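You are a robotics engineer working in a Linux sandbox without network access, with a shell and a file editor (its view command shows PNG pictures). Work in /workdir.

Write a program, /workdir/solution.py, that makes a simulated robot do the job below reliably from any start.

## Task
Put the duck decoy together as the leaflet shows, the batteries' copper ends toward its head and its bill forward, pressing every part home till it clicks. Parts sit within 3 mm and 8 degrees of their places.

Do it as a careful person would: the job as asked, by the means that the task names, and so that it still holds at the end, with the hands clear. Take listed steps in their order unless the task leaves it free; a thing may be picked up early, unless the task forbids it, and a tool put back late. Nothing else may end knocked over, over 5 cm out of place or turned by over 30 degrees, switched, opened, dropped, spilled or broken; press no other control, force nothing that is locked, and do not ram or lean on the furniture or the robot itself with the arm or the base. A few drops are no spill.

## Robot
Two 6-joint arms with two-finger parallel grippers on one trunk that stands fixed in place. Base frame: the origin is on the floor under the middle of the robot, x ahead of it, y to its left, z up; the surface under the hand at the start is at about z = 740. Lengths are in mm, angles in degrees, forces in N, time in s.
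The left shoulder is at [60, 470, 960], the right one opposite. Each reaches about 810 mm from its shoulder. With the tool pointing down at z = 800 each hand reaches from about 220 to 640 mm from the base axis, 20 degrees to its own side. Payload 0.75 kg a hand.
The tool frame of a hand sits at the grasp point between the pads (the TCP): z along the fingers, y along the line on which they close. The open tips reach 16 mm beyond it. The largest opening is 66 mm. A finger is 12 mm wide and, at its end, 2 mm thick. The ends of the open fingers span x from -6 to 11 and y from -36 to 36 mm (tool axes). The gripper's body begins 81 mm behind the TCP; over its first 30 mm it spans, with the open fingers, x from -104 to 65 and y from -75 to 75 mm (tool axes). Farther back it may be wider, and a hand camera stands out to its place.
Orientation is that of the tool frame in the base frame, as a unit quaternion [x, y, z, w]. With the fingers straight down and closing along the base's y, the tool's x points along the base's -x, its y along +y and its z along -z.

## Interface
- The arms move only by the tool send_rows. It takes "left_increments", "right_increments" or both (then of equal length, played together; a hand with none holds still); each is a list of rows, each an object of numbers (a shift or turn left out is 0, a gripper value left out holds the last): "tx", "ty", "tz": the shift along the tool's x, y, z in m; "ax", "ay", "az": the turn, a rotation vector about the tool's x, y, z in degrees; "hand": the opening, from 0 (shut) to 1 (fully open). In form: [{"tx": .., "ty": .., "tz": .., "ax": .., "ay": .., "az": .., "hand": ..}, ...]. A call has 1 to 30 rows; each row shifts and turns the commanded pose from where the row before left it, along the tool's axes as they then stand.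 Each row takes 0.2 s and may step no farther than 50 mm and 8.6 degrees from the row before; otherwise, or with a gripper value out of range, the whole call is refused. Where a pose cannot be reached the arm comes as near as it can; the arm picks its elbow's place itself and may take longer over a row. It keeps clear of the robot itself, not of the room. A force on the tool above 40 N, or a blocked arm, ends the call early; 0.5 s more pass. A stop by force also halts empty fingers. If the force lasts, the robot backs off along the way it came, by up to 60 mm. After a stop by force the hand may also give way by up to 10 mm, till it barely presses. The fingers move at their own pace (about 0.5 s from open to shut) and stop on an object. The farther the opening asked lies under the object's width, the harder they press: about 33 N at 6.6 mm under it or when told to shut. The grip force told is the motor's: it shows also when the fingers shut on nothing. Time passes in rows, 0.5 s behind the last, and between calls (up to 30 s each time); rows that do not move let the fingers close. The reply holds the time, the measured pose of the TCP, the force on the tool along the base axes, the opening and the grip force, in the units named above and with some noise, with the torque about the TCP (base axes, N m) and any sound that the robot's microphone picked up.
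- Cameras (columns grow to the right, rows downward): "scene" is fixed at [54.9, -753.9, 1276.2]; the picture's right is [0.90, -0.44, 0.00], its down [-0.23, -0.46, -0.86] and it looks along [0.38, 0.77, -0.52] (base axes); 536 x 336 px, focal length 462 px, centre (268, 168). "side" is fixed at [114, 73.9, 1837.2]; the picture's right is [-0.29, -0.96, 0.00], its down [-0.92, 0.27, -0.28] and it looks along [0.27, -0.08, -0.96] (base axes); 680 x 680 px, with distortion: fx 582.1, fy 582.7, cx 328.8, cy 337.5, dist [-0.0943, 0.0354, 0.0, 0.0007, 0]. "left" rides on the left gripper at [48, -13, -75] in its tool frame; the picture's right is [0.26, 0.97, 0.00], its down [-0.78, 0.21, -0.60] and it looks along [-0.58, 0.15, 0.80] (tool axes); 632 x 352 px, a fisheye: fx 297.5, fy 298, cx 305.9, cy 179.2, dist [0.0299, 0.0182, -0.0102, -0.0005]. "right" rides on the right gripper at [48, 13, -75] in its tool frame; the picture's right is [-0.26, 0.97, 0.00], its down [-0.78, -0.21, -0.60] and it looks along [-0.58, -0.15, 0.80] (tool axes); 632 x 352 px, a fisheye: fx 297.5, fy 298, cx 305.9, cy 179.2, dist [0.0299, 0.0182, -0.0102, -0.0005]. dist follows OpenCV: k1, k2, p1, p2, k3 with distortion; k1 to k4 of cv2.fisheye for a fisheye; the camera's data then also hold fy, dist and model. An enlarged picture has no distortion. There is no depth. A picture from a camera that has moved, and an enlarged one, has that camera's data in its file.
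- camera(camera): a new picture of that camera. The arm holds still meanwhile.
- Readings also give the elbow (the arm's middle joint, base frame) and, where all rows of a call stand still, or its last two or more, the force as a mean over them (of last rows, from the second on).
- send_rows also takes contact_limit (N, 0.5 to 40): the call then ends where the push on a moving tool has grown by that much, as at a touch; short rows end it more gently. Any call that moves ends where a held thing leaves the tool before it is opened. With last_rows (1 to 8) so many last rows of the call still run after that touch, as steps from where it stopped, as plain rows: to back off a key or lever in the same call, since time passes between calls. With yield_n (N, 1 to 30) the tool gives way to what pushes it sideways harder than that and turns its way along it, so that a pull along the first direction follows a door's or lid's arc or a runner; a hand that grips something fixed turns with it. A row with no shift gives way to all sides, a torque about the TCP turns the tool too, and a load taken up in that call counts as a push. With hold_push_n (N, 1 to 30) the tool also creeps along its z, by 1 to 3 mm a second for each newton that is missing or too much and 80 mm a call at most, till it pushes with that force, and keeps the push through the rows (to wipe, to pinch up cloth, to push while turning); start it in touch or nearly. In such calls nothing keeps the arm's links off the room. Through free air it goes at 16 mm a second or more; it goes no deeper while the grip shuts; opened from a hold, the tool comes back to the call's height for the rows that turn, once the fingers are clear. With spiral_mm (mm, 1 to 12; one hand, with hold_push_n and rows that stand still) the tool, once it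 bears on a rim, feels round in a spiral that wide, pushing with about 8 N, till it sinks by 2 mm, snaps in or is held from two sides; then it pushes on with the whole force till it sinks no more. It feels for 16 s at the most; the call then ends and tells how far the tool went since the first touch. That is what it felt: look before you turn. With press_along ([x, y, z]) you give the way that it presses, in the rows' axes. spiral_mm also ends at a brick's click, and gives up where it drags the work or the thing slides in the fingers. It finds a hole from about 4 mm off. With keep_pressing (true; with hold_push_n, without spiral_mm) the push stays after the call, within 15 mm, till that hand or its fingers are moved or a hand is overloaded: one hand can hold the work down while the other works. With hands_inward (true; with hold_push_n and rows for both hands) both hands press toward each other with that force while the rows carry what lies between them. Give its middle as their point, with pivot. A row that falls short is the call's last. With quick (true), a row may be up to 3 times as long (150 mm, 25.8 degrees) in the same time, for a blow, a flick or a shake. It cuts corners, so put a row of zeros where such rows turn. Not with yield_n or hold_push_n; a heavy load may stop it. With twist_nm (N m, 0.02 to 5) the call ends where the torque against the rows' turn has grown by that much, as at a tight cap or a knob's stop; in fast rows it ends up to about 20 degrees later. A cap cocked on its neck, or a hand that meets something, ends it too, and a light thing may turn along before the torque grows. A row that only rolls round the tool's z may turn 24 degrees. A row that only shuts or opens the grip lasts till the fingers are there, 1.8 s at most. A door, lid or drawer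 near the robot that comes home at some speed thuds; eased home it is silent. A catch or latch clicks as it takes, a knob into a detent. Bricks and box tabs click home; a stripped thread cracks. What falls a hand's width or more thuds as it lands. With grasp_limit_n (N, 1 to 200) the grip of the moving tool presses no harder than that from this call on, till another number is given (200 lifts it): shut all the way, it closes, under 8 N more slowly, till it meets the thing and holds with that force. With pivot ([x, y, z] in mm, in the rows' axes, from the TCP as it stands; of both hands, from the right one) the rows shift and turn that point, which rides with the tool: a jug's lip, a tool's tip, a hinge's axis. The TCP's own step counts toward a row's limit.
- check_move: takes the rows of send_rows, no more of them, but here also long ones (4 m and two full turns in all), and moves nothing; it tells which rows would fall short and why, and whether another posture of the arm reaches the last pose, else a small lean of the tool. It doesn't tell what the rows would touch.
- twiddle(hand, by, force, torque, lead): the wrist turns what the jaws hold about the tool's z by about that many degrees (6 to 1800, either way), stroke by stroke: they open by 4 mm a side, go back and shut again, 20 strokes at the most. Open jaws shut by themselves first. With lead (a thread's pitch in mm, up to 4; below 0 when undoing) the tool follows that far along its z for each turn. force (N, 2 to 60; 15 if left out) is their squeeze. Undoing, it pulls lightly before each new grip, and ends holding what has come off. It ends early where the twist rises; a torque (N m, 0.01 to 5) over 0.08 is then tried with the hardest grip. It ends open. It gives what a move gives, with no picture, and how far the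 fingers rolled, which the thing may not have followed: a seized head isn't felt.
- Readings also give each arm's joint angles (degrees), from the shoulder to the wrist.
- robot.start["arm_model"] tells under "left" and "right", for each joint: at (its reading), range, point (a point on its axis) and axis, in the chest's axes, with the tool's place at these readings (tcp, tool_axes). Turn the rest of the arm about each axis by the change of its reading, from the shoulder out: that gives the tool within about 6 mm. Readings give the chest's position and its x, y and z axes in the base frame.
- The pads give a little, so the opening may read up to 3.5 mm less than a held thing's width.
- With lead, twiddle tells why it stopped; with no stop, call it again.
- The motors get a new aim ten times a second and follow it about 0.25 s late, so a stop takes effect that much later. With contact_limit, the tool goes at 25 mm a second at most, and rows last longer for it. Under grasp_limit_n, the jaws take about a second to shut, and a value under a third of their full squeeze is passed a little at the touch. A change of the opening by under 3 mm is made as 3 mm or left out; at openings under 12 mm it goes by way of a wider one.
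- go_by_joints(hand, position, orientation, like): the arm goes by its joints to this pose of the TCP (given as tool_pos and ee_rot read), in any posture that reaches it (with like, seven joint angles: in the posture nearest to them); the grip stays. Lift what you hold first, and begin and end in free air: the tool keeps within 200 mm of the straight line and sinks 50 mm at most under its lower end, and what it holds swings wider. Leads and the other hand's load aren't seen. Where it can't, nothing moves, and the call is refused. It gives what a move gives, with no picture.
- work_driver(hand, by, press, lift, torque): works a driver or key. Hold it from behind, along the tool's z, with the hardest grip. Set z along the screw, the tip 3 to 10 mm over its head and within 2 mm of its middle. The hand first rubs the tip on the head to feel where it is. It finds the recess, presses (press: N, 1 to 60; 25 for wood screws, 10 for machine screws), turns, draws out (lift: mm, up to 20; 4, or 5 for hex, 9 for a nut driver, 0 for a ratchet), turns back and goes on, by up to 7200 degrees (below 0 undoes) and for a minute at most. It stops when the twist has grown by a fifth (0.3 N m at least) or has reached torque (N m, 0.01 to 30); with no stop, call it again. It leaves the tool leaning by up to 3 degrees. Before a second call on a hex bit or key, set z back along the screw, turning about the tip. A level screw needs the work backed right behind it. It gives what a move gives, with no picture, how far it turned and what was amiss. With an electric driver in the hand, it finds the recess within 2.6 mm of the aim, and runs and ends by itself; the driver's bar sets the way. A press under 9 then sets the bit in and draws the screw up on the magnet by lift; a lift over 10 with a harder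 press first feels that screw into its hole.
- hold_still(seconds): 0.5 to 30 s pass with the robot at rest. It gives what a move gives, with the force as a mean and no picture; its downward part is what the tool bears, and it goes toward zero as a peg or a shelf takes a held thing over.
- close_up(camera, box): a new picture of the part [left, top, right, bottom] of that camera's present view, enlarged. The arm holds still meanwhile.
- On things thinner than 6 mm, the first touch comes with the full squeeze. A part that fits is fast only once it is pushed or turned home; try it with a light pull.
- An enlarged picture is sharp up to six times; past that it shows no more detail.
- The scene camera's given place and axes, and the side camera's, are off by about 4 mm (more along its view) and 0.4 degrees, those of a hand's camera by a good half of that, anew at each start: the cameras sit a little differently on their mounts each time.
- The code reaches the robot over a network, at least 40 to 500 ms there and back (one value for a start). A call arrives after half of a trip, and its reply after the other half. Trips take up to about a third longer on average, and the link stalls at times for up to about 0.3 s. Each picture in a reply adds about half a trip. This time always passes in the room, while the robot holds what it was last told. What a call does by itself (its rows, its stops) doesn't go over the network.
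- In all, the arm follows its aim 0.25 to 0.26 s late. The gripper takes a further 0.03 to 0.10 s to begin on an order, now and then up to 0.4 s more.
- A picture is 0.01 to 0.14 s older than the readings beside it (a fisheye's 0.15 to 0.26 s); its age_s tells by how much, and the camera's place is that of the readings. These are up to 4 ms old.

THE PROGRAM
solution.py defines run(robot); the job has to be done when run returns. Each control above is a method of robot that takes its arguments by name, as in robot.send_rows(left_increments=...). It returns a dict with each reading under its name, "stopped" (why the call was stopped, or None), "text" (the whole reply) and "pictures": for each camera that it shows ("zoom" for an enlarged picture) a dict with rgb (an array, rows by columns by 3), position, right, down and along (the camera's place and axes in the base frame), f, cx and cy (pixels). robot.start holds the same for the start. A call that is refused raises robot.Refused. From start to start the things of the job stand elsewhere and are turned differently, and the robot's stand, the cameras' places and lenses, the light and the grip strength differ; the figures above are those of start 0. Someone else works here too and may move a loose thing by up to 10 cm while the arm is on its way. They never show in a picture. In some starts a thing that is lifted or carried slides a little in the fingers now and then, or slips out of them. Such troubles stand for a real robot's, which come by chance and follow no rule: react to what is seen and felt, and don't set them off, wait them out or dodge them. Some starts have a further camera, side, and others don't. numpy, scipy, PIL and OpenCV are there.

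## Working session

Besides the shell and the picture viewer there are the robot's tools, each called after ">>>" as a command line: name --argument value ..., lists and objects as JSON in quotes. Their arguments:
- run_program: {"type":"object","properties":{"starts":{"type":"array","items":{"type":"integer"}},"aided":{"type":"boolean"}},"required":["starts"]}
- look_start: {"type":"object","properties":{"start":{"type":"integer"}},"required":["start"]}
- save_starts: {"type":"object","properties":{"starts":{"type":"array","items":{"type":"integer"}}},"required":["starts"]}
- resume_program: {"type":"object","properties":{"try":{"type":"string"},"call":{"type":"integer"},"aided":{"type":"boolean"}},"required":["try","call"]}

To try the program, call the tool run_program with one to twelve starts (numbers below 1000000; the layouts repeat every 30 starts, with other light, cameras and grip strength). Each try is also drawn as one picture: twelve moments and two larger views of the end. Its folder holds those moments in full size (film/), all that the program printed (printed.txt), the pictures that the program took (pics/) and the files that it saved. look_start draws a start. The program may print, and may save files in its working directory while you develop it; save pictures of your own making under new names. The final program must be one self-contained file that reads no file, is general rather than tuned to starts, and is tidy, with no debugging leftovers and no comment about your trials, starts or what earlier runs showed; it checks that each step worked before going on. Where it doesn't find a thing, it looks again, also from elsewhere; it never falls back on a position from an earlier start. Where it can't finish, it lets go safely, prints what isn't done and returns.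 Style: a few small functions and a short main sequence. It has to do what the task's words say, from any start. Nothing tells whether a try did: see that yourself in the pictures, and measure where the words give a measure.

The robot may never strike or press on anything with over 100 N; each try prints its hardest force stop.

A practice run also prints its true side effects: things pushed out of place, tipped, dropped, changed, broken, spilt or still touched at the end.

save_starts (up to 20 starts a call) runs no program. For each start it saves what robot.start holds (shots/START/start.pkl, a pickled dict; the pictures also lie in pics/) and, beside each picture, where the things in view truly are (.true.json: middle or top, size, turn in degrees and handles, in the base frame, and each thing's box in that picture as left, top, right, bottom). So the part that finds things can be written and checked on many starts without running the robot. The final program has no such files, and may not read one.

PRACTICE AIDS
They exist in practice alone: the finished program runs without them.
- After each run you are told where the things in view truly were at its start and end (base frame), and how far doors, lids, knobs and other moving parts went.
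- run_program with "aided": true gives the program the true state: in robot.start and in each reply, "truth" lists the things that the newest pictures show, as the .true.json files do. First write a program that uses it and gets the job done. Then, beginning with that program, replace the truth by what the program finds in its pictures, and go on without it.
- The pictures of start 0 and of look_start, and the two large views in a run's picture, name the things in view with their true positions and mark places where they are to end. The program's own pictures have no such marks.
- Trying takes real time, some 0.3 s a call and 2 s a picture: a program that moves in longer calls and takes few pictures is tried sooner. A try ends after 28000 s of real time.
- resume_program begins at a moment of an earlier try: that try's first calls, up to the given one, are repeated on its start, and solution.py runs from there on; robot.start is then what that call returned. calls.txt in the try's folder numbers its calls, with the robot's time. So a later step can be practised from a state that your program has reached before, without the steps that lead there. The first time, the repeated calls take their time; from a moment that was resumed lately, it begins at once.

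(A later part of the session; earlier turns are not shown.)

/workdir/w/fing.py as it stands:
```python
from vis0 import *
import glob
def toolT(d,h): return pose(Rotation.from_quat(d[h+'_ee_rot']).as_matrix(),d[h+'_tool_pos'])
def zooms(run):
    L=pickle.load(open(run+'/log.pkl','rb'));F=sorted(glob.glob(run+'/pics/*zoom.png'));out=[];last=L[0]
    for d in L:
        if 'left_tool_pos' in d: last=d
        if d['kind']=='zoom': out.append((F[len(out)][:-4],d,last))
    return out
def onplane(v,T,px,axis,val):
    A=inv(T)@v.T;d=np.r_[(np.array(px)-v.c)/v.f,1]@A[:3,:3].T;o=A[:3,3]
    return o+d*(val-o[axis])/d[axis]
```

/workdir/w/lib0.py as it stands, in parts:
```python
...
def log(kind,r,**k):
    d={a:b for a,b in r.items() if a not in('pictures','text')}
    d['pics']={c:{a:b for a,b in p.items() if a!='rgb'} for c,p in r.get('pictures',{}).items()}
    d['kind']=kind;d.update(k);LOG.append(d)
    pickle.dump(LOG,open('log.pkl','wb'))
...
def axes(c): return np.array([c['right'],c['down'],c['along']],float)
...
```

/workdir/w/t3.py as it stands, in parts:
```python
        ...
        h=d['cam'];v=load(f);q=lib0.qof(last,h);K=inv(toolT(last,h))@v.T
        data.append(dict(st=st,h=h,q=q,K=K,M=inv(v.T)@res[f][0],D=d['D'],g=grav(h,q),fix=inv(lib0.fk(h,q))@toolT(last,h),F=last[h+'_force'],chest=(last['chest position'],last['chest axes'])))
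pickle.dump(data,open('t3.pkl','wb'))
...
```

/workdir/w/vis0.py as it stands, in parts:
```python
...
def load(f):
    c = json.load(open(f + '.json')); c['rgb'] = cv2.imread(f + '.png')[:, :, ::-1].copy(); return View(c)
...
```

View /workdir/w/a.png

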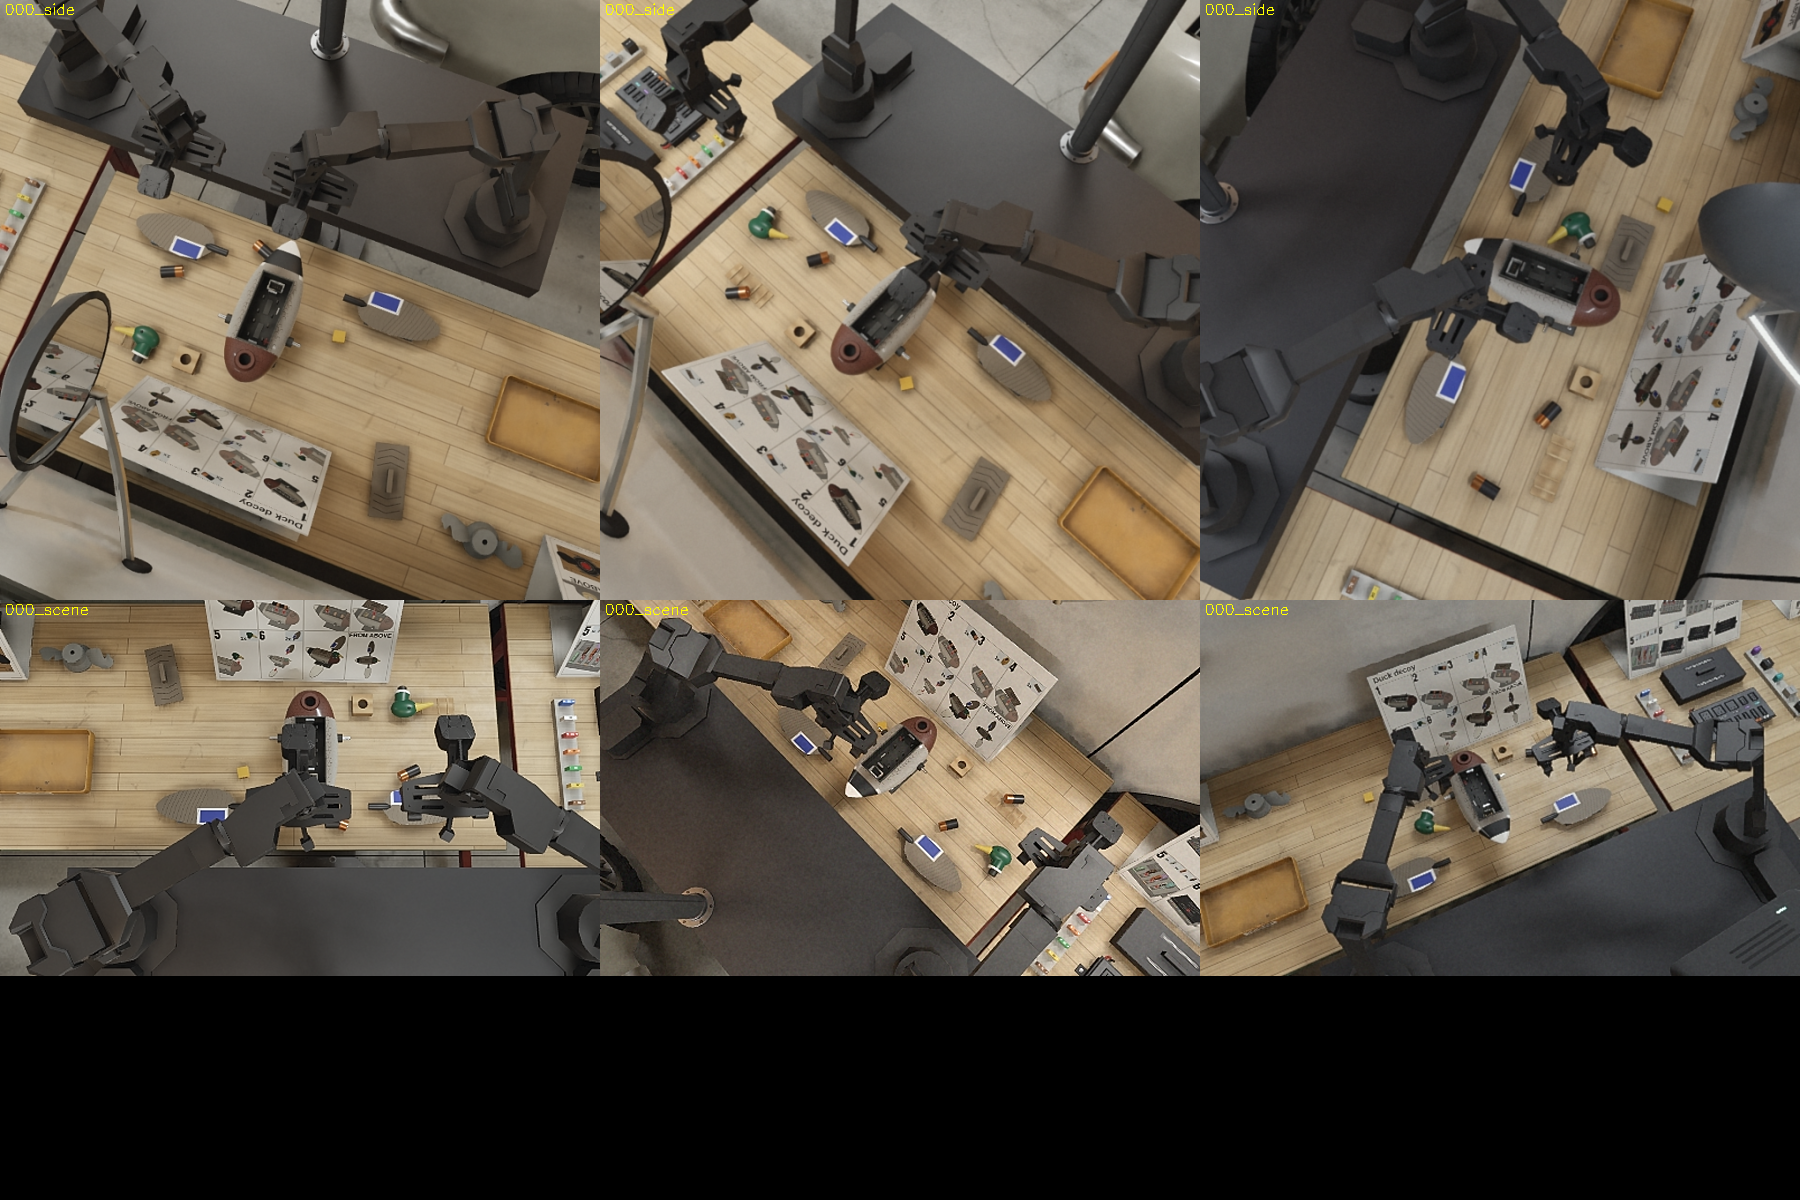

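```bash
cd /workdir/w; python3 - <<'EOF'
from fing import *
import lib0
np.set_printoptions(precision=3,suppress=True,linewidth=200)
K=np.array([[297.5,0,305.9],[0,298,179.2],[0,0,1]]);D=np.array([0.0299,0.0182,-0.0102,-0.0005])
for run in ('010_start4','004_start4','008_start4'):
  for f,d,last in [z for z in zooms('../runs/'+run) if z[1].get('cam') in('left','right')][:6]:
    c=json.load(open(f+'.json'));b=d['box']
    u=cv2.fisheye.undistortPoints(np.float64([[[b[0],b[1]],[b[2],b[1]],[b[0],b[3]],[b[2],b[3]],[(b[0]+b[2])/2,(b[1]+b[3])/2]]]),K,D)[0]
    print(b,'x',np.array([-c['cx'],632-c['cx']])/c['f'],'y',np.array([-c['cy'],632-c['cy']])/c['f'],'corners',u.min(0),u.max(0))
EOF
```

```text
[162, 0, 429, 212] x [-0.59   0.494] y [-0.85   0.235] corners [-0.591 -0.734] [0.494 0.119]
[187, 0, 436, 200] x [-0.475  0.526] y [-0.824  0.176] corners [-0.475 -0.723] [0.526 0.074]
[192, 0, 416, 199] x [-0.452  0.436] y [-0.765  0.124] corners [-0.453 -0.711] [0.436 0.07 ]
[167, 0, 435, 217] x [-0.567  0.521] y [-0.84   0.248] corners [-0.567 -0.73 ] [0.521 0.137]
[204, 0, 405, 179] x [-0.4    0.389] y [-0.747  0.043] corners [-0.401 -0.704] [ 0.389 -0.001]
[183, 0, 433, 212] x [-0.493  0.512] y [-0.804  0.201] corners [-0.493 -0.72 ] [0.512 0.117]Traceback (most recent call last):
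  File "<stdin>", line 6, in <module>
  File "/workdir/w/fing.py", line 5, in zooms
    L=pickle.load(open(run+'/log.pkl','rb'));F=sorted(glob.glob(run+'/pics/*zoom.png'));out=[];last=L[0]
                  ~~~~^^^^^^^^^^^^^^^^^^^^^
FileNotFoundError: [Errno 2] No such file or directory: '../runs/004_start4/log.pkl'
```

```bash
mkdir -p /workdir/src; cd /workdir/src; cat > a_geometry.py <<'EOF'
"""Assembles the duck decoy: batteries, receiver, hatch, head and wings, in the leaflet's order.

Lengths are in mm and angles in degrees. A pose is a 4 x 4 matrix, in the base frame unless it says otherwise.
"""
from functools import lru_cache
from itertools import product

import cv2
import numpy as np
from scipy.ndimage import gaussian_filter1d
from scipy.optimize import least_squares
from scipy.spatial import ConvexHull
from scipy.spatial.transform import Rotation


class Trouble(Exception):
    """A step did not work."""


# ---------------------------------------------------------------- poses

def pose(R=np.eye(3), p=(0, 0, 0)):
    T = np.eye(4)
    T[:3, :3], T[:3, 3] = R, p
    return T


def shift(x=0., y=0., z=0.):
    return pose(p=(x, y, z))


def turn(x=0., y=0., z=0.):
    return pose(cv2.Rodrigues(np.radians([x, y, z], dtype=float))[0])


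def inv(T):
    return pose(T[:3, :3].T, -T[:3, :3].T @ T[:3, 3])


def carry(T, points):
    return np.asarray(points, float) @ T[:3, :3].T + T[:3, 3]


def unit(v):
    return v / np.maximum(np.linalg.norm(v, axis=-1, keepdims=True), 1e-9)


def nudge(T, d):
    """T shifted by d[:3] and turned about its own origin by d[3:], both along the outer axes."""
    return pose(turn(*d[3:])[:3, :3] @ T[:3, :3], T[:3, 3] + d[:3])


def gap(A, B):
    """The nudge that takes B to A."""
    return np.r_[A[:3, 3] - B[:3, 3], np.degrees(Rotation.from_matrix(A[:3, :3] @ B[:3, :3].T).as_rotvec())]


def apart(A, B):
    """Distance and angle between two poses."""
    return np.linalg.norm(gap(A, B).reshape(2, 3), axis=1)


# ---------------------------------------------------------------- shapes

def box(x, y, z):
    return np.array(list(product(x, y, z)), float)


def rect(x, y, z):
    return box(x, y, [z])[[0, 2, 3, 1]]


def ring(axis, centre, a, b=None, n=28):
    """A circle or ellipse round the axis 0, 1 or 2."""
    t = np.linspace(0, 2 * np.pi, n, endpoint=False)
    return np.roll(np.c_[a * np.cos(t), (b or a) * np.sin(t), 0 * t], axis + 1, axis=1) + centre


def rod(axis, centre, ends, radius):
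    return np.vstack([ring(axis, centre + np.eye(3)[axis] * end, radius) for end in ends])


class Solid:
    """A convex body. With a tint, its outline is looked for in pictures."""

    def __init__(self, points, tint=None):
        hull = ConvexHull(points)
        self.points, self.faces, self.tint = hull.points[hull.vertices], hull.points[hull.simplices], tint
        self.planes = np.unique(hull.equations.round(4), axis=0)
        self.low, self.high = hull.min_bound, hull.max_bound

    def hides(self, eye, points, slack):
        a = self.planes[:, :3] @ eye + self.planes[:, 3] + slack
        b = (points - eye) @ self.planes[:, :3].T
        t = -a / np.where(np.abs(b) < 1e-9, 1e-9, b)
        return np.where(b < 0, t, 0).max(1) < np.minimum(np.where(b >= 0, t, 1).min(1), 1)

    def distance(self, points, limit):
        near = points[np.all((points > self.low - limit) & (points < self.high + limit), axis=1)]
        return (near @ self.planes[:, :3].T + self.planes[:, 3]).max(1).min(initial=limit)


class Shape:
    """Convex solids and, for the cameras, closed lines (points, tint) on them."""

    def __init__(self, solids, lines=()):
        self.solids, self.lines = solids, list(lines)
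        self.points = np.vstack([s.points for s in solids])
        self.middle = (self.points.min(0) + self.points.max(0)) / 2
        self.radius = np.linalg.norm(self.points - self.middle, axis=1).max()

    @lru_cache(None)
    def skin(self, spacing=9.):
        """Points all over the surface."""
        found = []
        for face in np.vstack([s.faces for s in self.solids]):
            n = int(np.linalg.norm(face - np.roll(face, 1, 0), axis=1).max() / spacing * 1.5) + 1
            found.append(np.array([(i, j, n - i - j) for i in range(n + 1) for j in range(n + 1 - i)]) @ face / n)
        found = np.vstack(found)
        found = found[np.argsort(-np.linalg.norm(found - self.middle, axis=1))]
        return found[np.unique(np.floor(found / spacing), axis=0, return_index=True)[1]]

    def distance(self, T, points, limit):
        """How near the points come to the shape at pose T, up to limit; below 0 is inside."""
        points = carry(inv(T), points)
        points = points[np.linalg.norm(points - self.middle, axis=1) < self.radius + limit]
        return min(s.distance(points, limit) for s in self.solids) if len(points) else limit

    def hides(self, T, eye, points, slack=.3):
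        eye, points = carry(inv(T), eye), carry(inv(T), points)
        return np.any([s.hides(eye, points, slack) for s in self.solids], axis=0)

    def edges(self, view, T, spacing=5.):
        """Visible edge points (shape's frame), with their outward normals in the picture and their tints."""
        lines, found = list(self.lines), []
        for s in self.solids:
            if s.tint:
                outline = cv2.convexHull(np.float32(view.pixels(carry(T, s.points))), returnPoints=False)
                lines.append((s.points[outline[:, 0]], s.tint))
        for P, tint in lines:
            P = np.vstack([P, P[:1]])
            u = view.pixels(carry(T, P))
            step = np.diff(u, axis=0)
            sense = np.sign(np.sum(u[:-1, 0] * step[:, 1] - u[:-1, 1] * step[:, 0]))
            run = np.r_[0, np.cumsum(np.minimum(np.linalg.norm(step, axis=1), 900))]
            at = np.arange(spacing / 2, run[-1], spacing)
            k = np.searchsorted(run, at) - 1
            X = P[k] + (P[k + 1] - P[k]) * ((at - run[k]) / (run[k + 1] - run[k]))[:, None]
            found.append(np.c_[X, unit(step[k])[:, ::-1] * [sense, -sense], np.tile(tint, (len(k), 1))])
        found = np.vstack(found)
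        found = found[view.shows(carry(T, found[:, :3]))]
        found = found[~self.hides(T, view.eye, carry(T, found[:, :3]))]
        return found[:, :3], found[:, 3:5], found[:, 5:]
EOF
cat > b_vision.py <<'EOF'


# ---------------------------------------------------------------- seeing

class View:
    """An enlarged picture of a hand's camera, with the things that may cover others in it."""

    def __init__(self, picture, arm, covers=()):
        u, _, v = np.linalg.svd(np.c_[picture["right"], picture["down"], picture["along"]])
        self.arm, self.read, self.covers = arm, arm.read, list(covers)
        self.mount = inv(arm.forward(arm.read)) @ pose(u @ v, picture["position"])
        self.f, self.centre = picture["f"], np.array([picture["cx"], picture["cy"]]) - .5
        self.image, self.hand = np.sqrt(np.float32(picture["rgb"]) + 10), hand_shape(round(arm.width))
        self.place()

    def poses(self, error):
        """True poses of the tool and the camera, given the arm's errors."""
        tool = self.arm.forward(self.read + error[:6])
        return tool, tool @ nudge(self.mount, error[6:])

    def place(self):
        self.tool, self.camera = self.poses(self.arm.error)
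        self.eye, self.inward = self.camera[:3, 3], inv(self.camera)

    def pixels(self, points):
        X = carry(self.inward, points)
        return X[..., :2] / np.maximum(X[..., 2:], 5) * self.f + self.centre

    def rays(self, pixels):
        xy = (np.asarray(pixels) - self.centre) / self.f
        return unit(np.concatenate([xy, np.ones_like(xy[..., :1])], axis=-1)) @ self.camera[:3, :3].T

    def shows(self, points):
        u = self.pixels(points)
        seen = np.all((u > 3) & (u < np.array(self.image.shape[1::-1]) - 4), axis=1)
        for shape, T in self.covers + [(self.hand, self.tool)]:
            seen[seen] = ~shape.hides(T, self.eye, points[seen], -1.)
        return seen & (carry(self.inward, points)[:, 2] > 15)

    def crossings(self, u, normal, tint, reach):
        """Places and strengths of the colour steps met within reach pixels along each normal."""
        t = np.arange(-reach - 4, reach + 5)[:, None]
        strips = [np.float32(u[:, None] + s * normal[:, None, ::-1] * [1, -1] + t * normal[:, None])
                  for s in (-1.5, 0, 1.5)]
        colour = np.mean([cv2.remap(self.image, m, None, cv2.INTER_LINEAR, None, cv2.BORDER_REPLICATE)
                          for m in strips], axis=0)
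        fall = -gaussian_filter1d(colour, 1., axis=1, order=1)[:, 3:-3]
        fall = np.where(tint.any(1)[:, None], (fall * tint[:, None]).sum(2), np.linalg.norm(fall, axis=2))
        a, b, c = fall[:, :-2], fall[:, 1:-1], fall[:, 2:]
        peak = (b > a) & (b >= c) & (b > .06)
        at = np.arange(-reach, reach + 1) + np.where(peak, .5 * (a - c) / np.minimum(a - 2 * b + c, -1e-6), 0)
        return at, np.where(peak, b / (np.abs(b) + .25), 0)


def fit(shape, views, guess, spread, reaches=(16, 8, 4, 3)):
    """Draws the shape's edges onto those in the views; gives its pose and the share of edges matched.

    spread says how far the guess may be off, in mm along and degrees about the base axes.
    """
    T, prior = guess, np.diag(1 / np.array(spread, float) ** 2)
    for reach in reaches:
        rows = []
        for view in views:
            X, normal, tint = shape.edges(view, T)
            if len(X):
                u = view.pixels(carry(T, X))
                slope = [((view.pixels(carry(nudge(T, d), X)) - u) * normal).sum(1) * 100 for d in np.eye(6) / 100]
                rows.append((np.transpose(slope), *view.crossings(u, normal, tint, reach + 2)))
        if not rows:
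            return guess, 0.
        J, at, strength = (np.vstack(column) for column in zip(*rows))
        step, each = np.zeros(6), np.arange(len(J))
        for blur in np.geomspace(reach * .7, max(.9, reach * .2), 6):
            likely = strength * np.exp(-.5 * ((at - (J @ step)[:, None]) / blur) ** 2)
            weight, aim = likely.max(1) / max(blur, 1.5) ** 2, at[each, likely.argmax(1)]
            step = np.linalg.solve(J.T @ (J * weight[:, None]) + prior, J.T @ (weight * aim) - prior @ gap(T, guess))
        T = nudge(T, step)
    return T, np.mean(likely.max(1) > .15)


def search(shape, view, guesses, radius, coarse=4, keep=3):
    """Slides each guess over the picture by up to radius pixels; gives the poses that match best."""
    blur, n, found = max(1., coarse * .35), int(radius / coarse) + 1, []
    smooth = cv2.GaussianBlur(view.image, (0, 0), blur)
    gx, gy = (cv2.Sobel(smooth, -1, *d, scale=blur / 8) for d in ((1, 0), (0, 1)))
    energy = np.sum(gx * gx + gy * gy, axis=2) + .03

    @lru_cache(None)
    def response(sector, tint):
        fall = -cv2.addWeighted(gx, np.cos(sector * np.pi / 8), gy, np.sin(sector * np.pi / 8), 0)
        along = np.maximum(fall @ np.float32(tint), 0) if any(tint) else np.linalg.norm(fall, axis=2)
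        match = cv2.dilate((along ** 2 / energy) ** 2, np.ones((coarse + 1, coarse + 1)))[::coarse, ::coarse]
        return np.pad(match - match.mean(), n + 1)

    for T in guesses:
        X, normal, tint = shape.edges(view, T, 2. * coarse)
        if len(X) >= 8:
            cells = np.rint(view.pixels(carry(T, X)) / coarse).astype(int) + 1
            sectors = np.rint(np.arctan2(normal[:, 1], normal[:, 0]) * 8 / np.pi).astype(int) % 16
            score = sum(response(s, tuple(t))[y:y + 2 * n + 1, x:x + 2 * n + 1]
                        for (x, y), s, t in zip(cells, sectors, tint)) / len(X)
            slide = (np.array(np.unravel_index(score.argmax(), score.shape)[::-1]) - n) * coarse
            u = view.pixels(T[:3, 3])
            swing = turn(*np.degrees(np.cross(view.rays(u), view.rays(u + slide))))
            found.append((score.max(), shift(*view.eye) @ swing @ shift(*-view.eye) @ T))
    return [T for _, T in sorted(found, key=lambda f: -f[0])[:keep]]
EOF
cat > c_models.py <<'EOF'


# ---------------------------------------------------------------- what the things look like

# A tint is the change of colour from outside an edge to inside it.
LIGHT, DARK, RED, ANY = (.58, .58, .58), (-.58, -.58, -.58), (.8, -.5, -.3), (0, 0, 0)
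TABLE = -126  # the table's top in the duck's frame


@lru_cache(None)
def hand_shape(width):
    """Fingers at this opening, rail, cameras and wrist, in the tool frame."""
    w = width / 2
    finger = np.vstack([rect((-2.8, 7.4), (w, w + 1), 16), rect((-16.7, 15.8), (w + 3, w + 19.4), -25),
                        rect((-26, 28), (w + 3, w + 27), -50), rect((-26, 28), (w + 3, w + 27), -70)])
    return Shape([Solid(finger), Solid(finger * [1, -1, 1])] + [Solid(box(*sides)) for sides in (
        ((-20, 20), (-75, 75), (-92, -70)), ((52, 65), (-26, 26), (-95, -78)),
        ((-110, -45), (-25, 25), (-130, -84)), ((-38, 25), (-28, 28), (-230, -92)))])


def duck_shape():
    """The body, from the middle of the bay's rim, x toward the breast."""
    ribs = [(-156, 4, -6, -14), (-120, 32, -5, -45), (-74, 51, -4, -80), (-30, 59, -4, -92), (30, 61, -4, -96),
            (74, 56, -4, -93), (110, 43, -8, -84), (135, 24, -20, -68), (146, 4, -38, -48)]
    hull = np.vstack([ring(0, (x, 0, (top + low) / 2), wide, (top - low) / 2, 12) for x, wide, top, low in ribs])
    x, y = hull[:, 0], hull[:, 1]
    flank = np.vstack([hull[(abs(x) <= 74) & (y > 31)], box((-74, 74), (31, 34), (-80, 0))])
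    solids = [Solid(flank), Solid(flank * [1, -1, 1]), Solid(hull[x <= -74]), Solid(hull[x >= 74]),
              Solid(box((71, 74), (-34, 34), (-35, 0))), Solid(box((-74, -71), (-34, 34), (-35, 0))),
              Solid(box((-74, 74), (-34, 34), (-90, -36))), Solid(rod(2, (107, 0, 0), (-20, 1.4), 18.2)),
              Solid(box((-62, 92), (-52, 52), (TABLE, TABLE + 6)))]
    for side in (1, -1):
        solids += [Solid(rod(1, (37.2, 0, -41.8), (side * 56, side * 71.8), 9.9), DARK),
                   Solid(rod(1, (37.2, 0, -41.8), (side * 71, side * 88.8), 3.9), ANY)]
    lines = [(rect((-71, 71), (-31, 31), 0), DARK), (ring(2, (107, 0, 1.8), 11.3), DARK),
             (ring(2, (107, 0, 1.8), 18.5), ANY), (rect((66.3, 70.3), (-9, 9), -7), LIGHT),
             (rect((-41.9, -37.9), (-9, 9), -7), LIGHT), (rect((-66.7, -46.9), (-15.9, 15.9), -23.6), LIGHT),
             (rect((-19, -4.6), (19.8, 22.6), -33.3), LIGHT), (rect((-27.6, 3.9), (-5.7, 5.7), -30), LIGHT),
             (rect((24.3, 55.9), (-5.7, 5.7), -30), LIGHT), (rect((47.8, 62.2), (19.8, 22.6), -33.3), RED),
             (rect((53.6, 56.4), (14, 28.4), -33.3), RED)]
    lines += [(rect((-58, -55.6), (y - .8, y + .8), -33.1), LIGHT) for y in (-7.5, -2.5, 2.5, 7.5)]
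    return Shape(solids, lines)


DUCK = duck_shape()
# To keep clear of, in the duck's frame: the leaflet, wherever it may stand, and the neighbours' things.
FIXTURES = Shape([Solid(np.vstack([rect((145, 450), (-290, 290), TABLE), rect((335, 450), (-290, 290), 145)])),
                  Solid(box((115, 165), (-150, -100), (TABLE, TABLE + 32))),
                  Solid(box((420, 450), (-2000, 2000), (TABLE, 600)))]
                 + [Solid(box(x, (side * y, side * 2000), (TABLE, top))) for side in (1, -1)
                    for x, y, top in (((-400, 450), 495, TABLE + 50), ((145, 450), 600, 145))])
# The robot's own stand, in the base frame.
STAND = Shape([Solid(box((-400, 185), (-640, 640), (700, 838)))]
              + [Solid(rod(2, (60, y, 0), (838, 1000), 85)) for y in (-470, 470)])
EOF
cat > d_arm.py <<'EOF'


# ---------------------------------------------------------------- the arms

LOWEST, HIGHEST = np.array([-120, -90, 14, -168, 14, -168]), np.array([130, 66, 160, 168, 120, 168])
UPPER_ARM, FOREARM, HAND = np.array([59.55, 0, 300]), 300., 199.75
WIDEST = 66.


def about_y(angle):
    c, s = np.cos(np.radians(angle)), np.sin(np.radians(angle))
    return np.array([[c, 0, s], [0, 1, 0], [-s, 0, c]])


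def about_z(angle):
    c, s = np.cos(np.radians(angle)), np.sin(np.radians(angle))
    return np.array([[c, -s, 0], [s, c, 0], [0, 0, 1]])


class Arm:
    """One arm. Its joint angles q are the true ones: the readings plus the errors found by calibration."""

    def __init__(self, robot, name):
        self.robot, self.name, self.side = robot, name, 1 if name == "right" else -1
        self.shoulder = np.array([60, -470 * self.side, 960.])
        self.error = np.zeros(12)  # of the six joints, then the nudge of the camera on its mount
        self.way = np.zeros(6)  # the way in which each joint last moved
        self.held = None
        self.note(robot.start)
        self.aim, self.lens = self.read, robot.start["pictures"][name]
        self.mount = View(self.lens, self).mount

    q = property(lambda self: self.read + self.error[:6])
    tool = property(lambda self: self.forward(self.q))

    def links(self, q):
        """The elbow's place, the wrist's place and the tool's pose."""
        R = about_z(self.side * q[0]) @ about_y(q[1])
        elbow, R = self.shoulder + R @ UPPER_ARM, R @ about_y(q[2])
        wrist = elbow + FOREARM * R[:, 2]
        R = R @ about_z(self.side * q[3]) @ about_y(q[4]) @ about_z(self.side * q[5])
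        return elbow, wrist, pose(R, wrist + HAND * R[:, 2])

    def forward(self, q):
        return self.links(q)[2]

    def joints(self, T):
        w, upper = T[:3, 3] - HAND * T[:3, 2] - self.shoulder, np.linalg.norm(UPPER_ARM)
        bend = np.arccos(np.clip((w @ w - upper ** 2 - FOREARM ** 2) / (2 * upper * FOREARM), -1, 1))
        lean = np.arctan2(np.hypot(w[0], w[1]), w[2]) - np.arctan2(np.sin(bend), upper / FOREARM + np.cos(bend))
        kink = np.arctan2(UPPER_ARM[0], UPPER_ARM[2])
        q = np.degrees([np.arctan2(w[1], w[0]), lean - kink, bend + kink])
        M = (about_z(q[0]) @ about_y(q[1] + q[2])).T @ T[:3, :3]
        wrist = [np.arctan2(M[1, 2], M[0, 2]), np.arccos(np.clip(M[2, 2], -1, 1)), np.arctan2(M[2, 1], -M[2, 0])]
        return np.r_[q, np.degrees(wrist)] * [self.side, 1, 1, self.side, 1, self.side]

    def solve(self, T, margin=0.):
        """The joint angles for a tool pose, or None if it is out of reach."""
        q = self.joints(T)
        return q if np.all((q > LOWEST + margin) & (q < HIGHEST - margin)) else None

    def note(self, reply):
        def reading(what):
            return reply[f"{self.name}_{what}"]
        self.read = self.joints(pose(Rotation.from_quat(reading("ee_rot")).as_matrix(), reading("tool_pos")))
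        self.width, self.force = reading("grip_width"), np.array(reading("force"))

    def send(self, rows, **options):
        """Plays rows; gives the last reply."""
        for k in range(0, len(rows), 30):
            reply = self.robot.send_rows(**{self.name + "_increments": rows[k:k + 30]}, **options)
            self.note(reply)
            if reply["stopped"]:
                self.aim = self.read
                break
        return reply

    def rows(self, aims, step):
        """The rows that take the commanded joint angles through these."""
        rows = []
        for aim in aims:
            far = np.sum([apart(*(self.forward(self.aim + (aim - self.aim) * s) for s in (t, t + .25)))
                          for t in (0, .25, .5, .75)], axis=0)
            n = int(np.max(far / [step, min(6.5, step / 4)])) + 1
            poses = [self.forward(q) for q in np.linspace(self.aim, aim, n + 1)]
            moves = [gap(inv(A) @ B, np.eye(4)) / [1000, 1000, 1000, 1, 1, 1] for A, B in zip(poses, poses[1:])]
            rows += [dict(zip(("tx", "ty", "tz", "ax", "ay", "az"), move.tolist())) for move in moves]
            self.aim = aim
        return rows

    def slack(self, q):
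        """By how much each joint sags under its command, and by how much friction holds it back."""
        elbow, wrist, _ = self.links(q)
        load = (np.hypot(*(elbow - self.shoulder)[:2]) * .6 + np.hypot(*(wrist - self.shoulder)[:2])) / 72
        return np.array([0, .2 + .15 * load, .4, 0, 0, 0]), np.array([.12, .2 + .1 * load, .35, .15, .2, .15])

    def move(self, path, step=35., **options):
        """Moves through these joint angles, with commands that lead by the joints' sag and friction."""
        aims, last = [], self.q
        for q in path:
            self.way = np.where(np.abs(q - last) > .15, np.sign(q - last), self.way)
            sag, friction = self.slack(q)
            aims.append(q - self.error[:6] - sag + self.way * friction)
            last = np.where(np.abs(q - last) > .15, q, last)
        return self.send(self.rows(aims, step), **options)

    def line(self, T, start=None):
        """Joint angles along the straight way to T, or None if it leaves the arm's reach."""
        start = self.tool if start is None else start
        n = int(np.max(apart(T, start) / [10, 4])) + 1
        path = [self.solve(nudge(start, gap(T, start) * k / n), -4) for k in range(n + 1)]
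        if all(q is not None for q in path) and np.abs(np.diff(path, axis=0)).max() < 25:
            return path[1:]

    def settle(self, T, tolerance=.6):
        """Works off what friction has left of the way to T."""
        goal = self.joints(T)
        for _ in range(7):
            if np.all(apart(self.tool, T) < [tolerance, tolerance]):
                break
            miss = goal - self.q
            miss *= np.abs(miss) > np.array([.05, .05, .06, .12, .12, .4]) * tolerance / .6
            back = np.sign(miss) * (np.sign(miss) != self.way) * self.slack(goal)[1]
            self.way = np.where(miss, np.sign(miss), self.way)
            self.send(self.rows([self.aim + miss + 1.2 * back], 30) + [{}])

    def grip(self, width):
        self.send([{"hand": min(width / WIDEST, 1.)}, {}])

    def look(self, point, radius, covers=()):
        """A view of the ball round a point."""
        X = carry(inv(self.tool @ self.mount), point)
        off = np.arctan2(np.hypot(*X[:2]), X[2])
        centre = unit(X[:2]) * off * (1 + .04 * off ** 2) * self.lens["f"] + [self.lens["cx"], self.lens["cy"]]
        size, half = self.lens["rgb"].shape[1::-1], np.arctan(radius / np.linalg.norm(X)) * self.lens["f"]
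        centre = np.clip(centre, 0, size)
        corners = np.clip([centre - half, centre + half], 0, size).astype(int)
        picture = self.robot.close_up(camera=self.name, box=corners.ravel().tolist())["pictures"]["zoom"]
        return View(picture, self, covers)
EOF
python3 - <<'EOF'
import pickle
L=pickle.load(open('/workdir/runs/010_start4/log.pkl','rb'))
for d in L:
    if d['kind']=='zoom' and d['cam']=='right': print(d);break
print([k for k in L[1]])
EOF
head -20 /workdir/runs/010_start4/calls.txt
```

```text
{'stopped': None, '1.96 times; it has an f, cx and cy of its own': '', 'truth': [{'name': 'decoy battery', 'centre': [404.0, -386.0, 753.0], 'size': [50.0, 26.0, 26.0], 'yaw': -72.0, 'tilt': 0, 'foot_top_z': [740.0, 766.0]}, {'name': 'decoy battery', 'centre': [658.0, -395.0, 753.0], 'size': [50.0, 26.0, 26.0], 'yaw': 173.0, 'tilt': 0, 'foot_top_z': [740.0, 766.0]}, {'name': 'remote receiver', 'centre': [459.0, 99.0, 747.0], 'size': [14.0, 26.0, 25.0], 'yaw': -11.0, 'tilt': 90, 'foot_top_z': [740.0, 754.0]}, {'name': 'battery hatch', 'centre': [442.0, 298.0, 752.0], 'size': [150.0, 70.0, 25.0], 'yaw': 59.0, 'tilt': 0, 'foot_top_z': [740.0, 765.0]}, {'name': 'duck head', 'centre': [506.0, -373.0, 756.0], 'size': [97.0, 39.0, 78.0], 'yaw': 133.0, 'tilt': 79, 'foot_top_z': [718.0, 794.0]}, {'name': 'decoy wing', 'centre': [316.0, 190.0, 759.0], 'size': [84.0, 16.0, 220.0], 'yaw': 0.0, 'tilt': 90, 'foot_top_z': [751.0, 768.0]}, {'name': 'decoy wing', 'centre': [316.0, -300.0, 759.0], 'size': [84.0, 16.0, 220.0], 'yaw': 180.0, 'tilt': 90, 'foot_top_z': [751.0, 767.0]}, {'name': 'duck decoy leaflet', 'centre': [703.0, 9.0, 873.0], 'size': [420.0, 193.0, 265.0], 'yaw': -85.0, 'tilt': 0, 'foot_top_z': [740.0, 1005.0]}, {'name': 'scrap tray', 'centre': [423.0, 583.0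, 755.0], 'size': [250.0, 150.0, 30.0], 'yaw': -90.0, 'tilt': 0, 'foot_top_z': [740.0, 770.0]}], 'pics': {'zoom': {'position': array([ 474.2, -175.4, 1059.2]), 'right': array([ 0.3978, -0.7754, -0.4903]), 'down': array([-0.8175, -0.5423,  0.1944]), 'along': array([-0.4166,  0.3235, -0.8496]), 'f': 582.9, 'cx': 344.1, 'cy': 495.2, 'age_s': 0.209}}, 'kind': 'zoom', 'cam': 'right', 'box': [162, 0, 429, 212], 'D': array([426., -55., 860.])}
['stopped', 'time_s', 'left_tool_pos', 'left_ee_rot', 'left_force', 'left_torque', 'left_grip_width', 'left_grip_force', 'left_joint angles', 'left_elbow', 'right_tool_pos', 'right_ee_rot', 'right_force', 'right_torque', 'right_grip_width', 'right_grip_force', 'right_joint angles', 'right_elbow', 'chest position', 'chest axes', 'truth', 'pics', 'kind', 'cmd']
1 2.2 s go_by_joints
2 4.2 s go_by_joints
3 4.2 s close_up
4 4.3 s close_up
5 7.1 s go_by_joints
6 8.2 s hold_still
7 8.3 s close_up
8 10.3 s go_by_joints
9 11.4 s hold_still
10 11.5 s close_up
11 14.8 s go_by_joints
12 15.9 s hold_still
13 16.0 s close_up
14 17.8 s go_by_joints
15 18.9 s hold_still
16 19.0 s close_up
17 20.6 s go_by_joints
18 21.6 s hold_still
19 21.7 s close_up
20 26.5 s go_by_joints
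```

```bash
cd /workdir/src; python3 - <<'EOF'
import sys,json,glob,numpy as np
sys.path.insert(0,'../w')
out=[]
for st in range(30):
    L=W=None
    for f in glob.glob(f'../shots/{st}/pics/*.true.json'):
        for t in json.load(open(f))['things']:
            if t['name']=='decoy wing': c=t['centre'];W=np.array([c[0]+106,c[1]+(245 if abs(t['yaw'])>90 else -245)])
            if t['name']=='duck decoy leaflet': L=t
    if L: out.append((st,*(np.array(L['centre'][:2])-W).astype(int).tolist(),int(L['yaw'])))
print(out)
EOF
cat > e_bench.py <<'EOF'


# ---------------------------------------------------------------- the bench: where things are, and the free ways

class Bench:
    def __init__(self, robot):
        self.robot, self.arms = robot, [Arm(robot, "right"), Arm(robot, "left")]
        self.duck, self.parts, self.sightings = None, [], []
        self.random = np.random.default_rng(0)

    @property
    def table(self):
        return self.duck[2, 3] + TABLE

    def things(self, *but):
        """Shapes and poses of the duck and of the parts that lie somewhere."""
        held = [arm.held[0] for arm in self.arms if arm.held]
        return [(DUCK, self.duck)] + [(part.shape, part.pose) for part in self.parts
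                                      if part.pose is not None and part not in held and part not in but]

    def room(self, points, *but, limit=30.):
        """How near the points come to anything, up to limit."""
        if self.duck is None:
            return min(limit, points[:, 2].min() - 1000)
        for shape, T in self.things(*but) + [(FIXTURES, self.duck), (STAND, np.eye(4))]:
            limit = shape.distance(T, points, limit)
        return min(limit, points[:, 2].min() - self.table)

    def clearance(self, arm, q, width=None, *but, limit=30.):
        """How near the arm's hand and forearm come to anything."""
        elbow, wrist, tool = arm.links(q)
        hand = carry(tool, hand_shape(round(arm.width if width is None else width)).skin())
        forearm = self.room(np.linspace(elbow, wrist, 10), *but, limit=limit + 40) - 40
        return self.room(hand, *but, limit=forearm)

    def all_clearance(self, arm, q, limit=30.):
        """The same with what the hand holds."""
        free = self.clearance(arm, q, limit=limit)
        if arm.held:
            part, grip = arm.held
            free = self.room(carry(arm.forward(q) @ grip, part.shape.skin()), limit=free)
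        return free

    def travel(self, arm, goal):
        """Takes the arm to these joint angles through free air."""
        ends = [(arm.forward(q)[:3, 3], self.all_clearance(arm, q) - 2) for q in (arm.q, goal)]

        def free(q):
            need = min([25] + [room + .2 * np.linalg.norm(arm.forward(q)[:3, 3] - at) for at, room in ends])
            return self.all_clearance(arm, q) >= need

        for attempt in range(200):
            rise = np.outer(self.random.uniform(0, min(attempt * 4, 45), 2), [0, -1, 0, 0, 0, 0])
            vias = np.array([arm.q, goal]) + rise + self.random.normal(0, attempt / 10, (2, 6))
            stops = [arm.q, *np.clip(vias, LOWEST, HIGHEST), goal]
            path = [q for a, b in zip(stops, stops[1:])
                    for q in np.linspace(a, b, int(np.max(np.abs(b - a) / [2, 2, 2, 4, 4, 6])) + 2)[1:]]
            if all(free(path[k]) for k in self.random.permutation(len(path))):
                if arm.move(stops[1:], 45)["stopped"]:
                    raise Trouble(f"the {arm.name} arm was stopped on its way")
                return
        raise Trouble(f"there is no free way for the {arm.name} arm")

    def use(self, arm):
        """Gets the other arm out of this one's way."""
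        for other in self.arms:
            if other is not arm and other.q[0] > -25:
                self.travel(other, np.array([-35, -20, 105, 0, 95, 0.]))
        return arm

    def viewpoints(self, arm, target, distances, slant=50, room=45, count=60):
        """Joint angles from which the arm's camera sees the target past its fingers."""
        found, ray = [], arm.mount[:3, :3] @ unit(np.array([0, -.33, 1]))
        for _ in range(count * 60):
            lean = turn(z=self.random.uniform(-180, 180)) @ turn(y=180 - slant * self.random.uniform() ** .5)
            camera = shift(*target) @ lean @ turn(z=self.random.uniform(-180, 180))
            camera = camera @ shift(z=-self.random.uniform(*distances))
            tool = camera @ turn(*np.degrees(np.cross(ray, [0, 0, 1]))) @ shift(*-arm.mount[:3, 3])
            q = arm.solve(tool, 6)
            if q is not None and self.clearance(arm, q, WIDEST, limit=room) >= room:
                if not any(shape.hides(T, camera[:3, 3], [target + [0, 0, 20]])[0] for shape, T in
                           ([] if self.duck is None else [(DUCK, self.duck), (FIXTURES, self.duck)])):
                    found.append(q)
            if len(found) == count:
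                break
        return found

    def view_from(self, arm, q, target, radius):
        self.travel(self.use(arm), q)
        arm.send([{}])
        return arm.look(target, radius)

    def find_duck(self):
        """Looks over the bench until the body's bay shows."""
        for y, arm in product((-100, 200, -350, 400), self.arms):
            spots = y * arm.side < 150 and self.viewpoints(arm, np.array([450, y, 866]), (350, 430), 35, count=15)
            if spots:
                view = self.view_from(arm, min(spots, key=lambda q: np.abs(q - arm.q).sum()), (450, y, 866), 260)
                guesses = [shift(x, y + dy, 866) @ turn(z=yaw)
                           for x, dy, yaw in product((380, 500), (-120, 0, 120), range(-15, 16, 5))]
                T, match = max((fit(DUCK, [view], T, [20, 20, 20, 5, 5, 5]) for T in search(DUCK, view, guesses, 130)),
                               key=lambda found: found[1], default=(None, 0))
                if match > .55:
                    self.duck = shift(T[0, 3], T[1, 3], 866)
                    return self.calibrate(view, T)
        raise Trouble("the duck's body is not in sight")

    def sight_duck(self, view, radius=.14):
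        """Finds the duck in a view and learns from it; gives its pose as seen there."""
        axis = unit(self.duck[:3, 3] - view.eye)
        guesses = [nudge(self.duck, np.r_[0, 0, 0, axis * a]) for a in (-6, -3, 0, 3, 6)]
        T, match = max((fit(DUCK, [view], T, [10, 10, 10, 4, 4, 4]) for T in search(DUCK, view, guesses, view.f * radius)),
                       key=lambda found: found[1], default=(None, 0))
        if match > .55:
            self.calibrate(view, T)
        return match

    def calibrate(self, view, seen):
        """Fits the duck's pose and both arms' errors to all sightings of the duck."""
        self.sightings.append((view, view.inward @ seen))
        usual = np.tile([.6, .6, .6, 2, 2, 3, 2, 2, 2, .25, .25, .25], 2)

        def misfit(x):
            duck, errors = shift(*x[:3]) @ turn(z=x[3]), dict(zip(self.arms, x[4:].reshape(2, 12)))
            each = [gap(v.poses(errors[v.arm])[1] @ T, duck) / [.4, .4, .4, .25, .25, .25] for v, T in self.sightings]
            return np.r_[np.ravel(each), (x[2] - 866) / 2, x[4:] / usual]

        x = np.r_[self.duck[:3, 3], gap(self.duck, np.eye(4))[5], self.arms[0].error, self.arms[1].error]
        x = least_squares(misfit, x, loss="soft_l1", f_scale=2, max_nfev=12).x
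        self.duck, self.arms[0].error, self.arms[1].error = shift(*x[:3]) @ turn(z=x[3]), x[4:16], x[16:]
        self.misfit = misfit(x)

    def learn_arm(self, arm):
        """Views the duck from postures as unlike as may be, which shows the arm's errors."""
        target = carry(self.duck, (15, 0, 0))
        spots = self.viewpoints(arm, target, (190, 330), count=120) or self.viewpoints(arm, target, (300, 450), 65)
        chosen = [arm.q]
        for _ in range(7 if spots else 0):
            chosen.append(max(spots, key=lambda q: np.linalg.norm((chosen - q) * [3, 2, 2, 1, 2, .5], axis=1).min()))
        for q in sorted(chosen[1:], key=lambda q: q[3]):
            self.sight_duck(self.view_from(arm, q, target, 110))
        if sum(view.arm is arm for view, _ in self.sightings) < 4:
            raise Trouble(f"the {arm.name} hand's camera does not make out the duck")
EOF
cat > dev.py <<'EOF'


# ---------------------------------------------------------------- development only
import pickle, time
np.set_printoptions(precision=1, suppress=True, linewidth=220)
class Spy:
    def __init__(s, robot):
        s.robot, s.start, s.Refused, s.log, s.n, s.t0, s.last = robot, robot.start, robot.Refused, [], 0, time.time(), robot.start
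        s.truth = robot.start.get('truth')
    def __getattr__(s, name):
        def call(**k):
            r = getattr(s.robot, name)(**k); s.n += 1
            d = {a: b for a, b in r.items() if a not in ('pictures',)}
            d['call'], d['args'], d['n'] = name, k, s.n
            s.log.append(d)
            if 'time_s' in r: s.last = r
            if r.get('truth'): s.truth = r['truth']
            return r
        return call
    def save(s):
        pickle.dump(s.log, open('log.pkl', 'wb')); print('calls', s.n, 'real %.0f s' % (time.time() - s.t0), 'robot', s.last['time_s'])
VIEWS = []
_look = Arm.look
def look(self, point, radius, covers=()):
    v = _look(self, point, radius, covers); v.n = self.robot.n; v.width = self.width; v.tag = TAG[0]; VIEWS.append(v); return v
Arm.look = look
TAG = ['']
def dump_views(bench, name='views.pkl'):
    pickle.dump(dict(duck=bench.duck, error={a.name: a.error for a in bench.arms},
        views=[dict(n=v.n, arm=v.arm.name, read=v.read, mount=v.mount, f=v.f, centre=v.centre, width=v.width, tag=v.tag) for v in VIEWS]), open(name, 'wb'))
EOF
cat > build.sh <<'EOF'
#!/bin/bash
# build.sh main.py  -> solution.py (development build) and w/core.py
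cd /workdir/src
cat [a-h]_*.py > ../w/core.py
cat ../w/core.py dev.py $1 > ../solution.py
EOF
chmod +x build.sh
cat > x1.py <<'EOF'
def run(robot):
    robot = Spy(robot); b = Bench(robot)
    try:
        for arm in b.arms:
            T = arm.tool
            arm.note(robot.go_by_joints(hand=arm.name, position=T[:3, 3].tolist(), orientation=Rotation.from_matrix(T[:3, :3]).as_quat().tolist()))
        b.find_duck(); print('duck', gap(b.duck, np.eye(4)), time.time() - robot.t0)
        for arm in b.arms:
            b.learn_arm(arm); print('duck', gap(b.duck, np.eye(4)), arm.error, len(b.sightings), np.abs(b.misfit).max(), time.time() - robot.t0)
        names = {}
        for t in robot.start['truth']:
            if t['name'] in ('decoy battery', 'remote receiver', 'battery hatch', 'duck head', 'decoy wing'): names.setdefault(t['name'], t)
        names['block'] = dict(centre=carry(b.duck, (140, -125, -110)), size=[110])
        for name, t in names.items():
            c = np.array(t['centre']); arm = b.arms[int(c[1] > b.duck[1, 3])]; TAG[0] = name; r = max(t['size']) * .6 + 8
            spots = b.viewpoints(arm, c, (max(150, r * 2), max(210, r * 2.5)), 68, 40, 150)
            def eye(q): return unit(carry(arm.forward(q), arm.mount[:3, 3]) - c)
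            chosen = [max(spots, key=lambda q: eye(q)[2])]
            for _ in range(7): chosen.append(max(spots, key=lambda q: min(np.linalg.norm(eye(q) - eye(p)) for p in chosen)))
            for k, q in enumerate(sorted(chosen, key=lambda q: q[3])):
                b.travel(b.use(arm), q); T = arm.forward(q); e0 = gap(arm.tool, T); n = robot.n
                arm.settle(T); print(name, 'first', e0, 'then', gap(arm.tool, T), robot.n - n)
                arm.look(c, r)
    finally:
        robot.save(); dump_views(b)
EOF
./build.sh x1.py; python3 -c "import sys;sys.path.insert(0,'/workdir');import solution"
```

```text
[(1, 290, 7, -92), (5, 299, 36, -90), (7, 255, 83, -84), (8, 305, 0, -90), (10, 273, -10, -82), (11, 270, 39, -86), (14, 285, 58, -88), (15, 256, 47, -82), (16, 301, -51, -89), (18, 305, 0, -90), (22, 278, 59, -86), (23, 277, 19, -86), (24, 305, 0, -90), (25, 296, -53, -91), (26, 293, -17, -90), (27, 297, -21, -90), (28, 288, 98, -89), (29, 296, -28, -90)]
```

>>> run_program --starts '[0]' --aided true

```text
start 0: the program crashed; ended at 2 s after 3 calls; force stops 0; side effects: none; picture: runs/011_start0/film.png
truly, at the start (base frame, mm): decoy battery middle [491.0, -312.0, 753.0], turned -63.0 degrees; decoy battery middle [526.0, -184.0, 753.0], turned 171.0 degrees; remote receiver middle [406.0, 260.0, 747.0], turned 93.0 degrees; battery hatch middle [474.0, 384.0, 752.0], turned 102.0 degrees; duck head middle [422.0, -176.0, 759.0], turned 92.0 degrees; decoy wing middle [316.0, 240.0, 759.0], turned 0.0 degrees; decoy wing middle [316.0, -250.0, 759.0], turned -180.0 degrees
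truly, at the end (base frame, mm): decoy battery middle [491.0, -312.0, 753.0], turned -63.0 degrees; decoy battery middle [526.0, -184.0, 753.0], turned 171.0 degrees; remote receiver middle [406.0, 260.0, 747.0], turned 93.0 degrees; battery hatch middle [474.0, 384.0, 752.0], turned 102.0 degrees; duck head middle [422.0, -176.0, 759.0], turned 92.0 degrees; decoy wing middle [316.0, 240.0, 759.0], turned 0.0 degrees; decoy wing middle [316.0, -250.0, 759.0], turned -180.0 degrees
calls 2 real 1 s robot 1.8
Traceback (most recent call last):
  File "solution.py", line 632, in run
    b.find_duck(); print('duck', gap(b.duck, np.eye(4)), time.time() - robot.t0)
    ~~~~~~~~~~~^^
  File "solution.py", line 550, in find_duck
    view = self.view_from(arm, min(spots, key=lambda q: np.abs(q - arm.q).sum()), (450, y, 866), 260)
  File "solution.py", line 541, in view_from
    self.travel(self.use(arm), q)
                ~~~~~~~~^^^^^
  File "solution.py", line 520, in use
    self.travel(other, np.array([-35, -20, 105, 0, 95, 0.]))
    ~~~~~~~~~~~^^^^^^^^^^^^^^^^^^^^^^^^^^^^^^^^^^^^^^^^^^^^^
  File "solution.py", line 511, in travel
    if arm.move(stops[1:], 45)["stopped"]:
       ~~~~~~~~^^^^^^^^^^^^^^^
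  File "solution.py", line 418, in move
    return self.send(self.rows(aims, step), **options)
           ~~~~~~~~~^^^^^^^^^^^^^^^^^^^^^^^^^^^^^^^^^^
  File "solution.py", line 384, in send
    reply = self.robot.send_rows(**{self.name + "_increments": rows[k:k + 30]}, **options)
  File "solution.py", line 607, in call
    r = getattr(s.robot, name)(**k); s.n += 1
Refused: row 2 steps farther than a row can; nothing moved
```

```bash
cd /workdir/src; python3 - <<'EOF'
s=open('d_arm.py').read()
a=s.index("            far = np.sum([apart");b=s.index("            rows += [dict(zip")
s=s[:a]+'''            n, excess = 1, 2
            while excess > 1:
                poses = [self.forward(q) for q in np.linspace(self.aim, aim, n + 1)]
                moves = np.array([gap(inv(A) @ B, np.eye(4)) for A, B in zip(poses, poses[1:])])
                excess = np.max(np.linalg.norm(moves.reshape(-1, 2, 3), axis=2) / [step, min(8, step / 4)])
                n = max(n + 1, int(n * excess))
            moves[:, :3] /= 1000
'''+s[b:]
open('d_arm.py','w').write(s)
EOF
./build.sh x1.py
```

```text
(no output)
```

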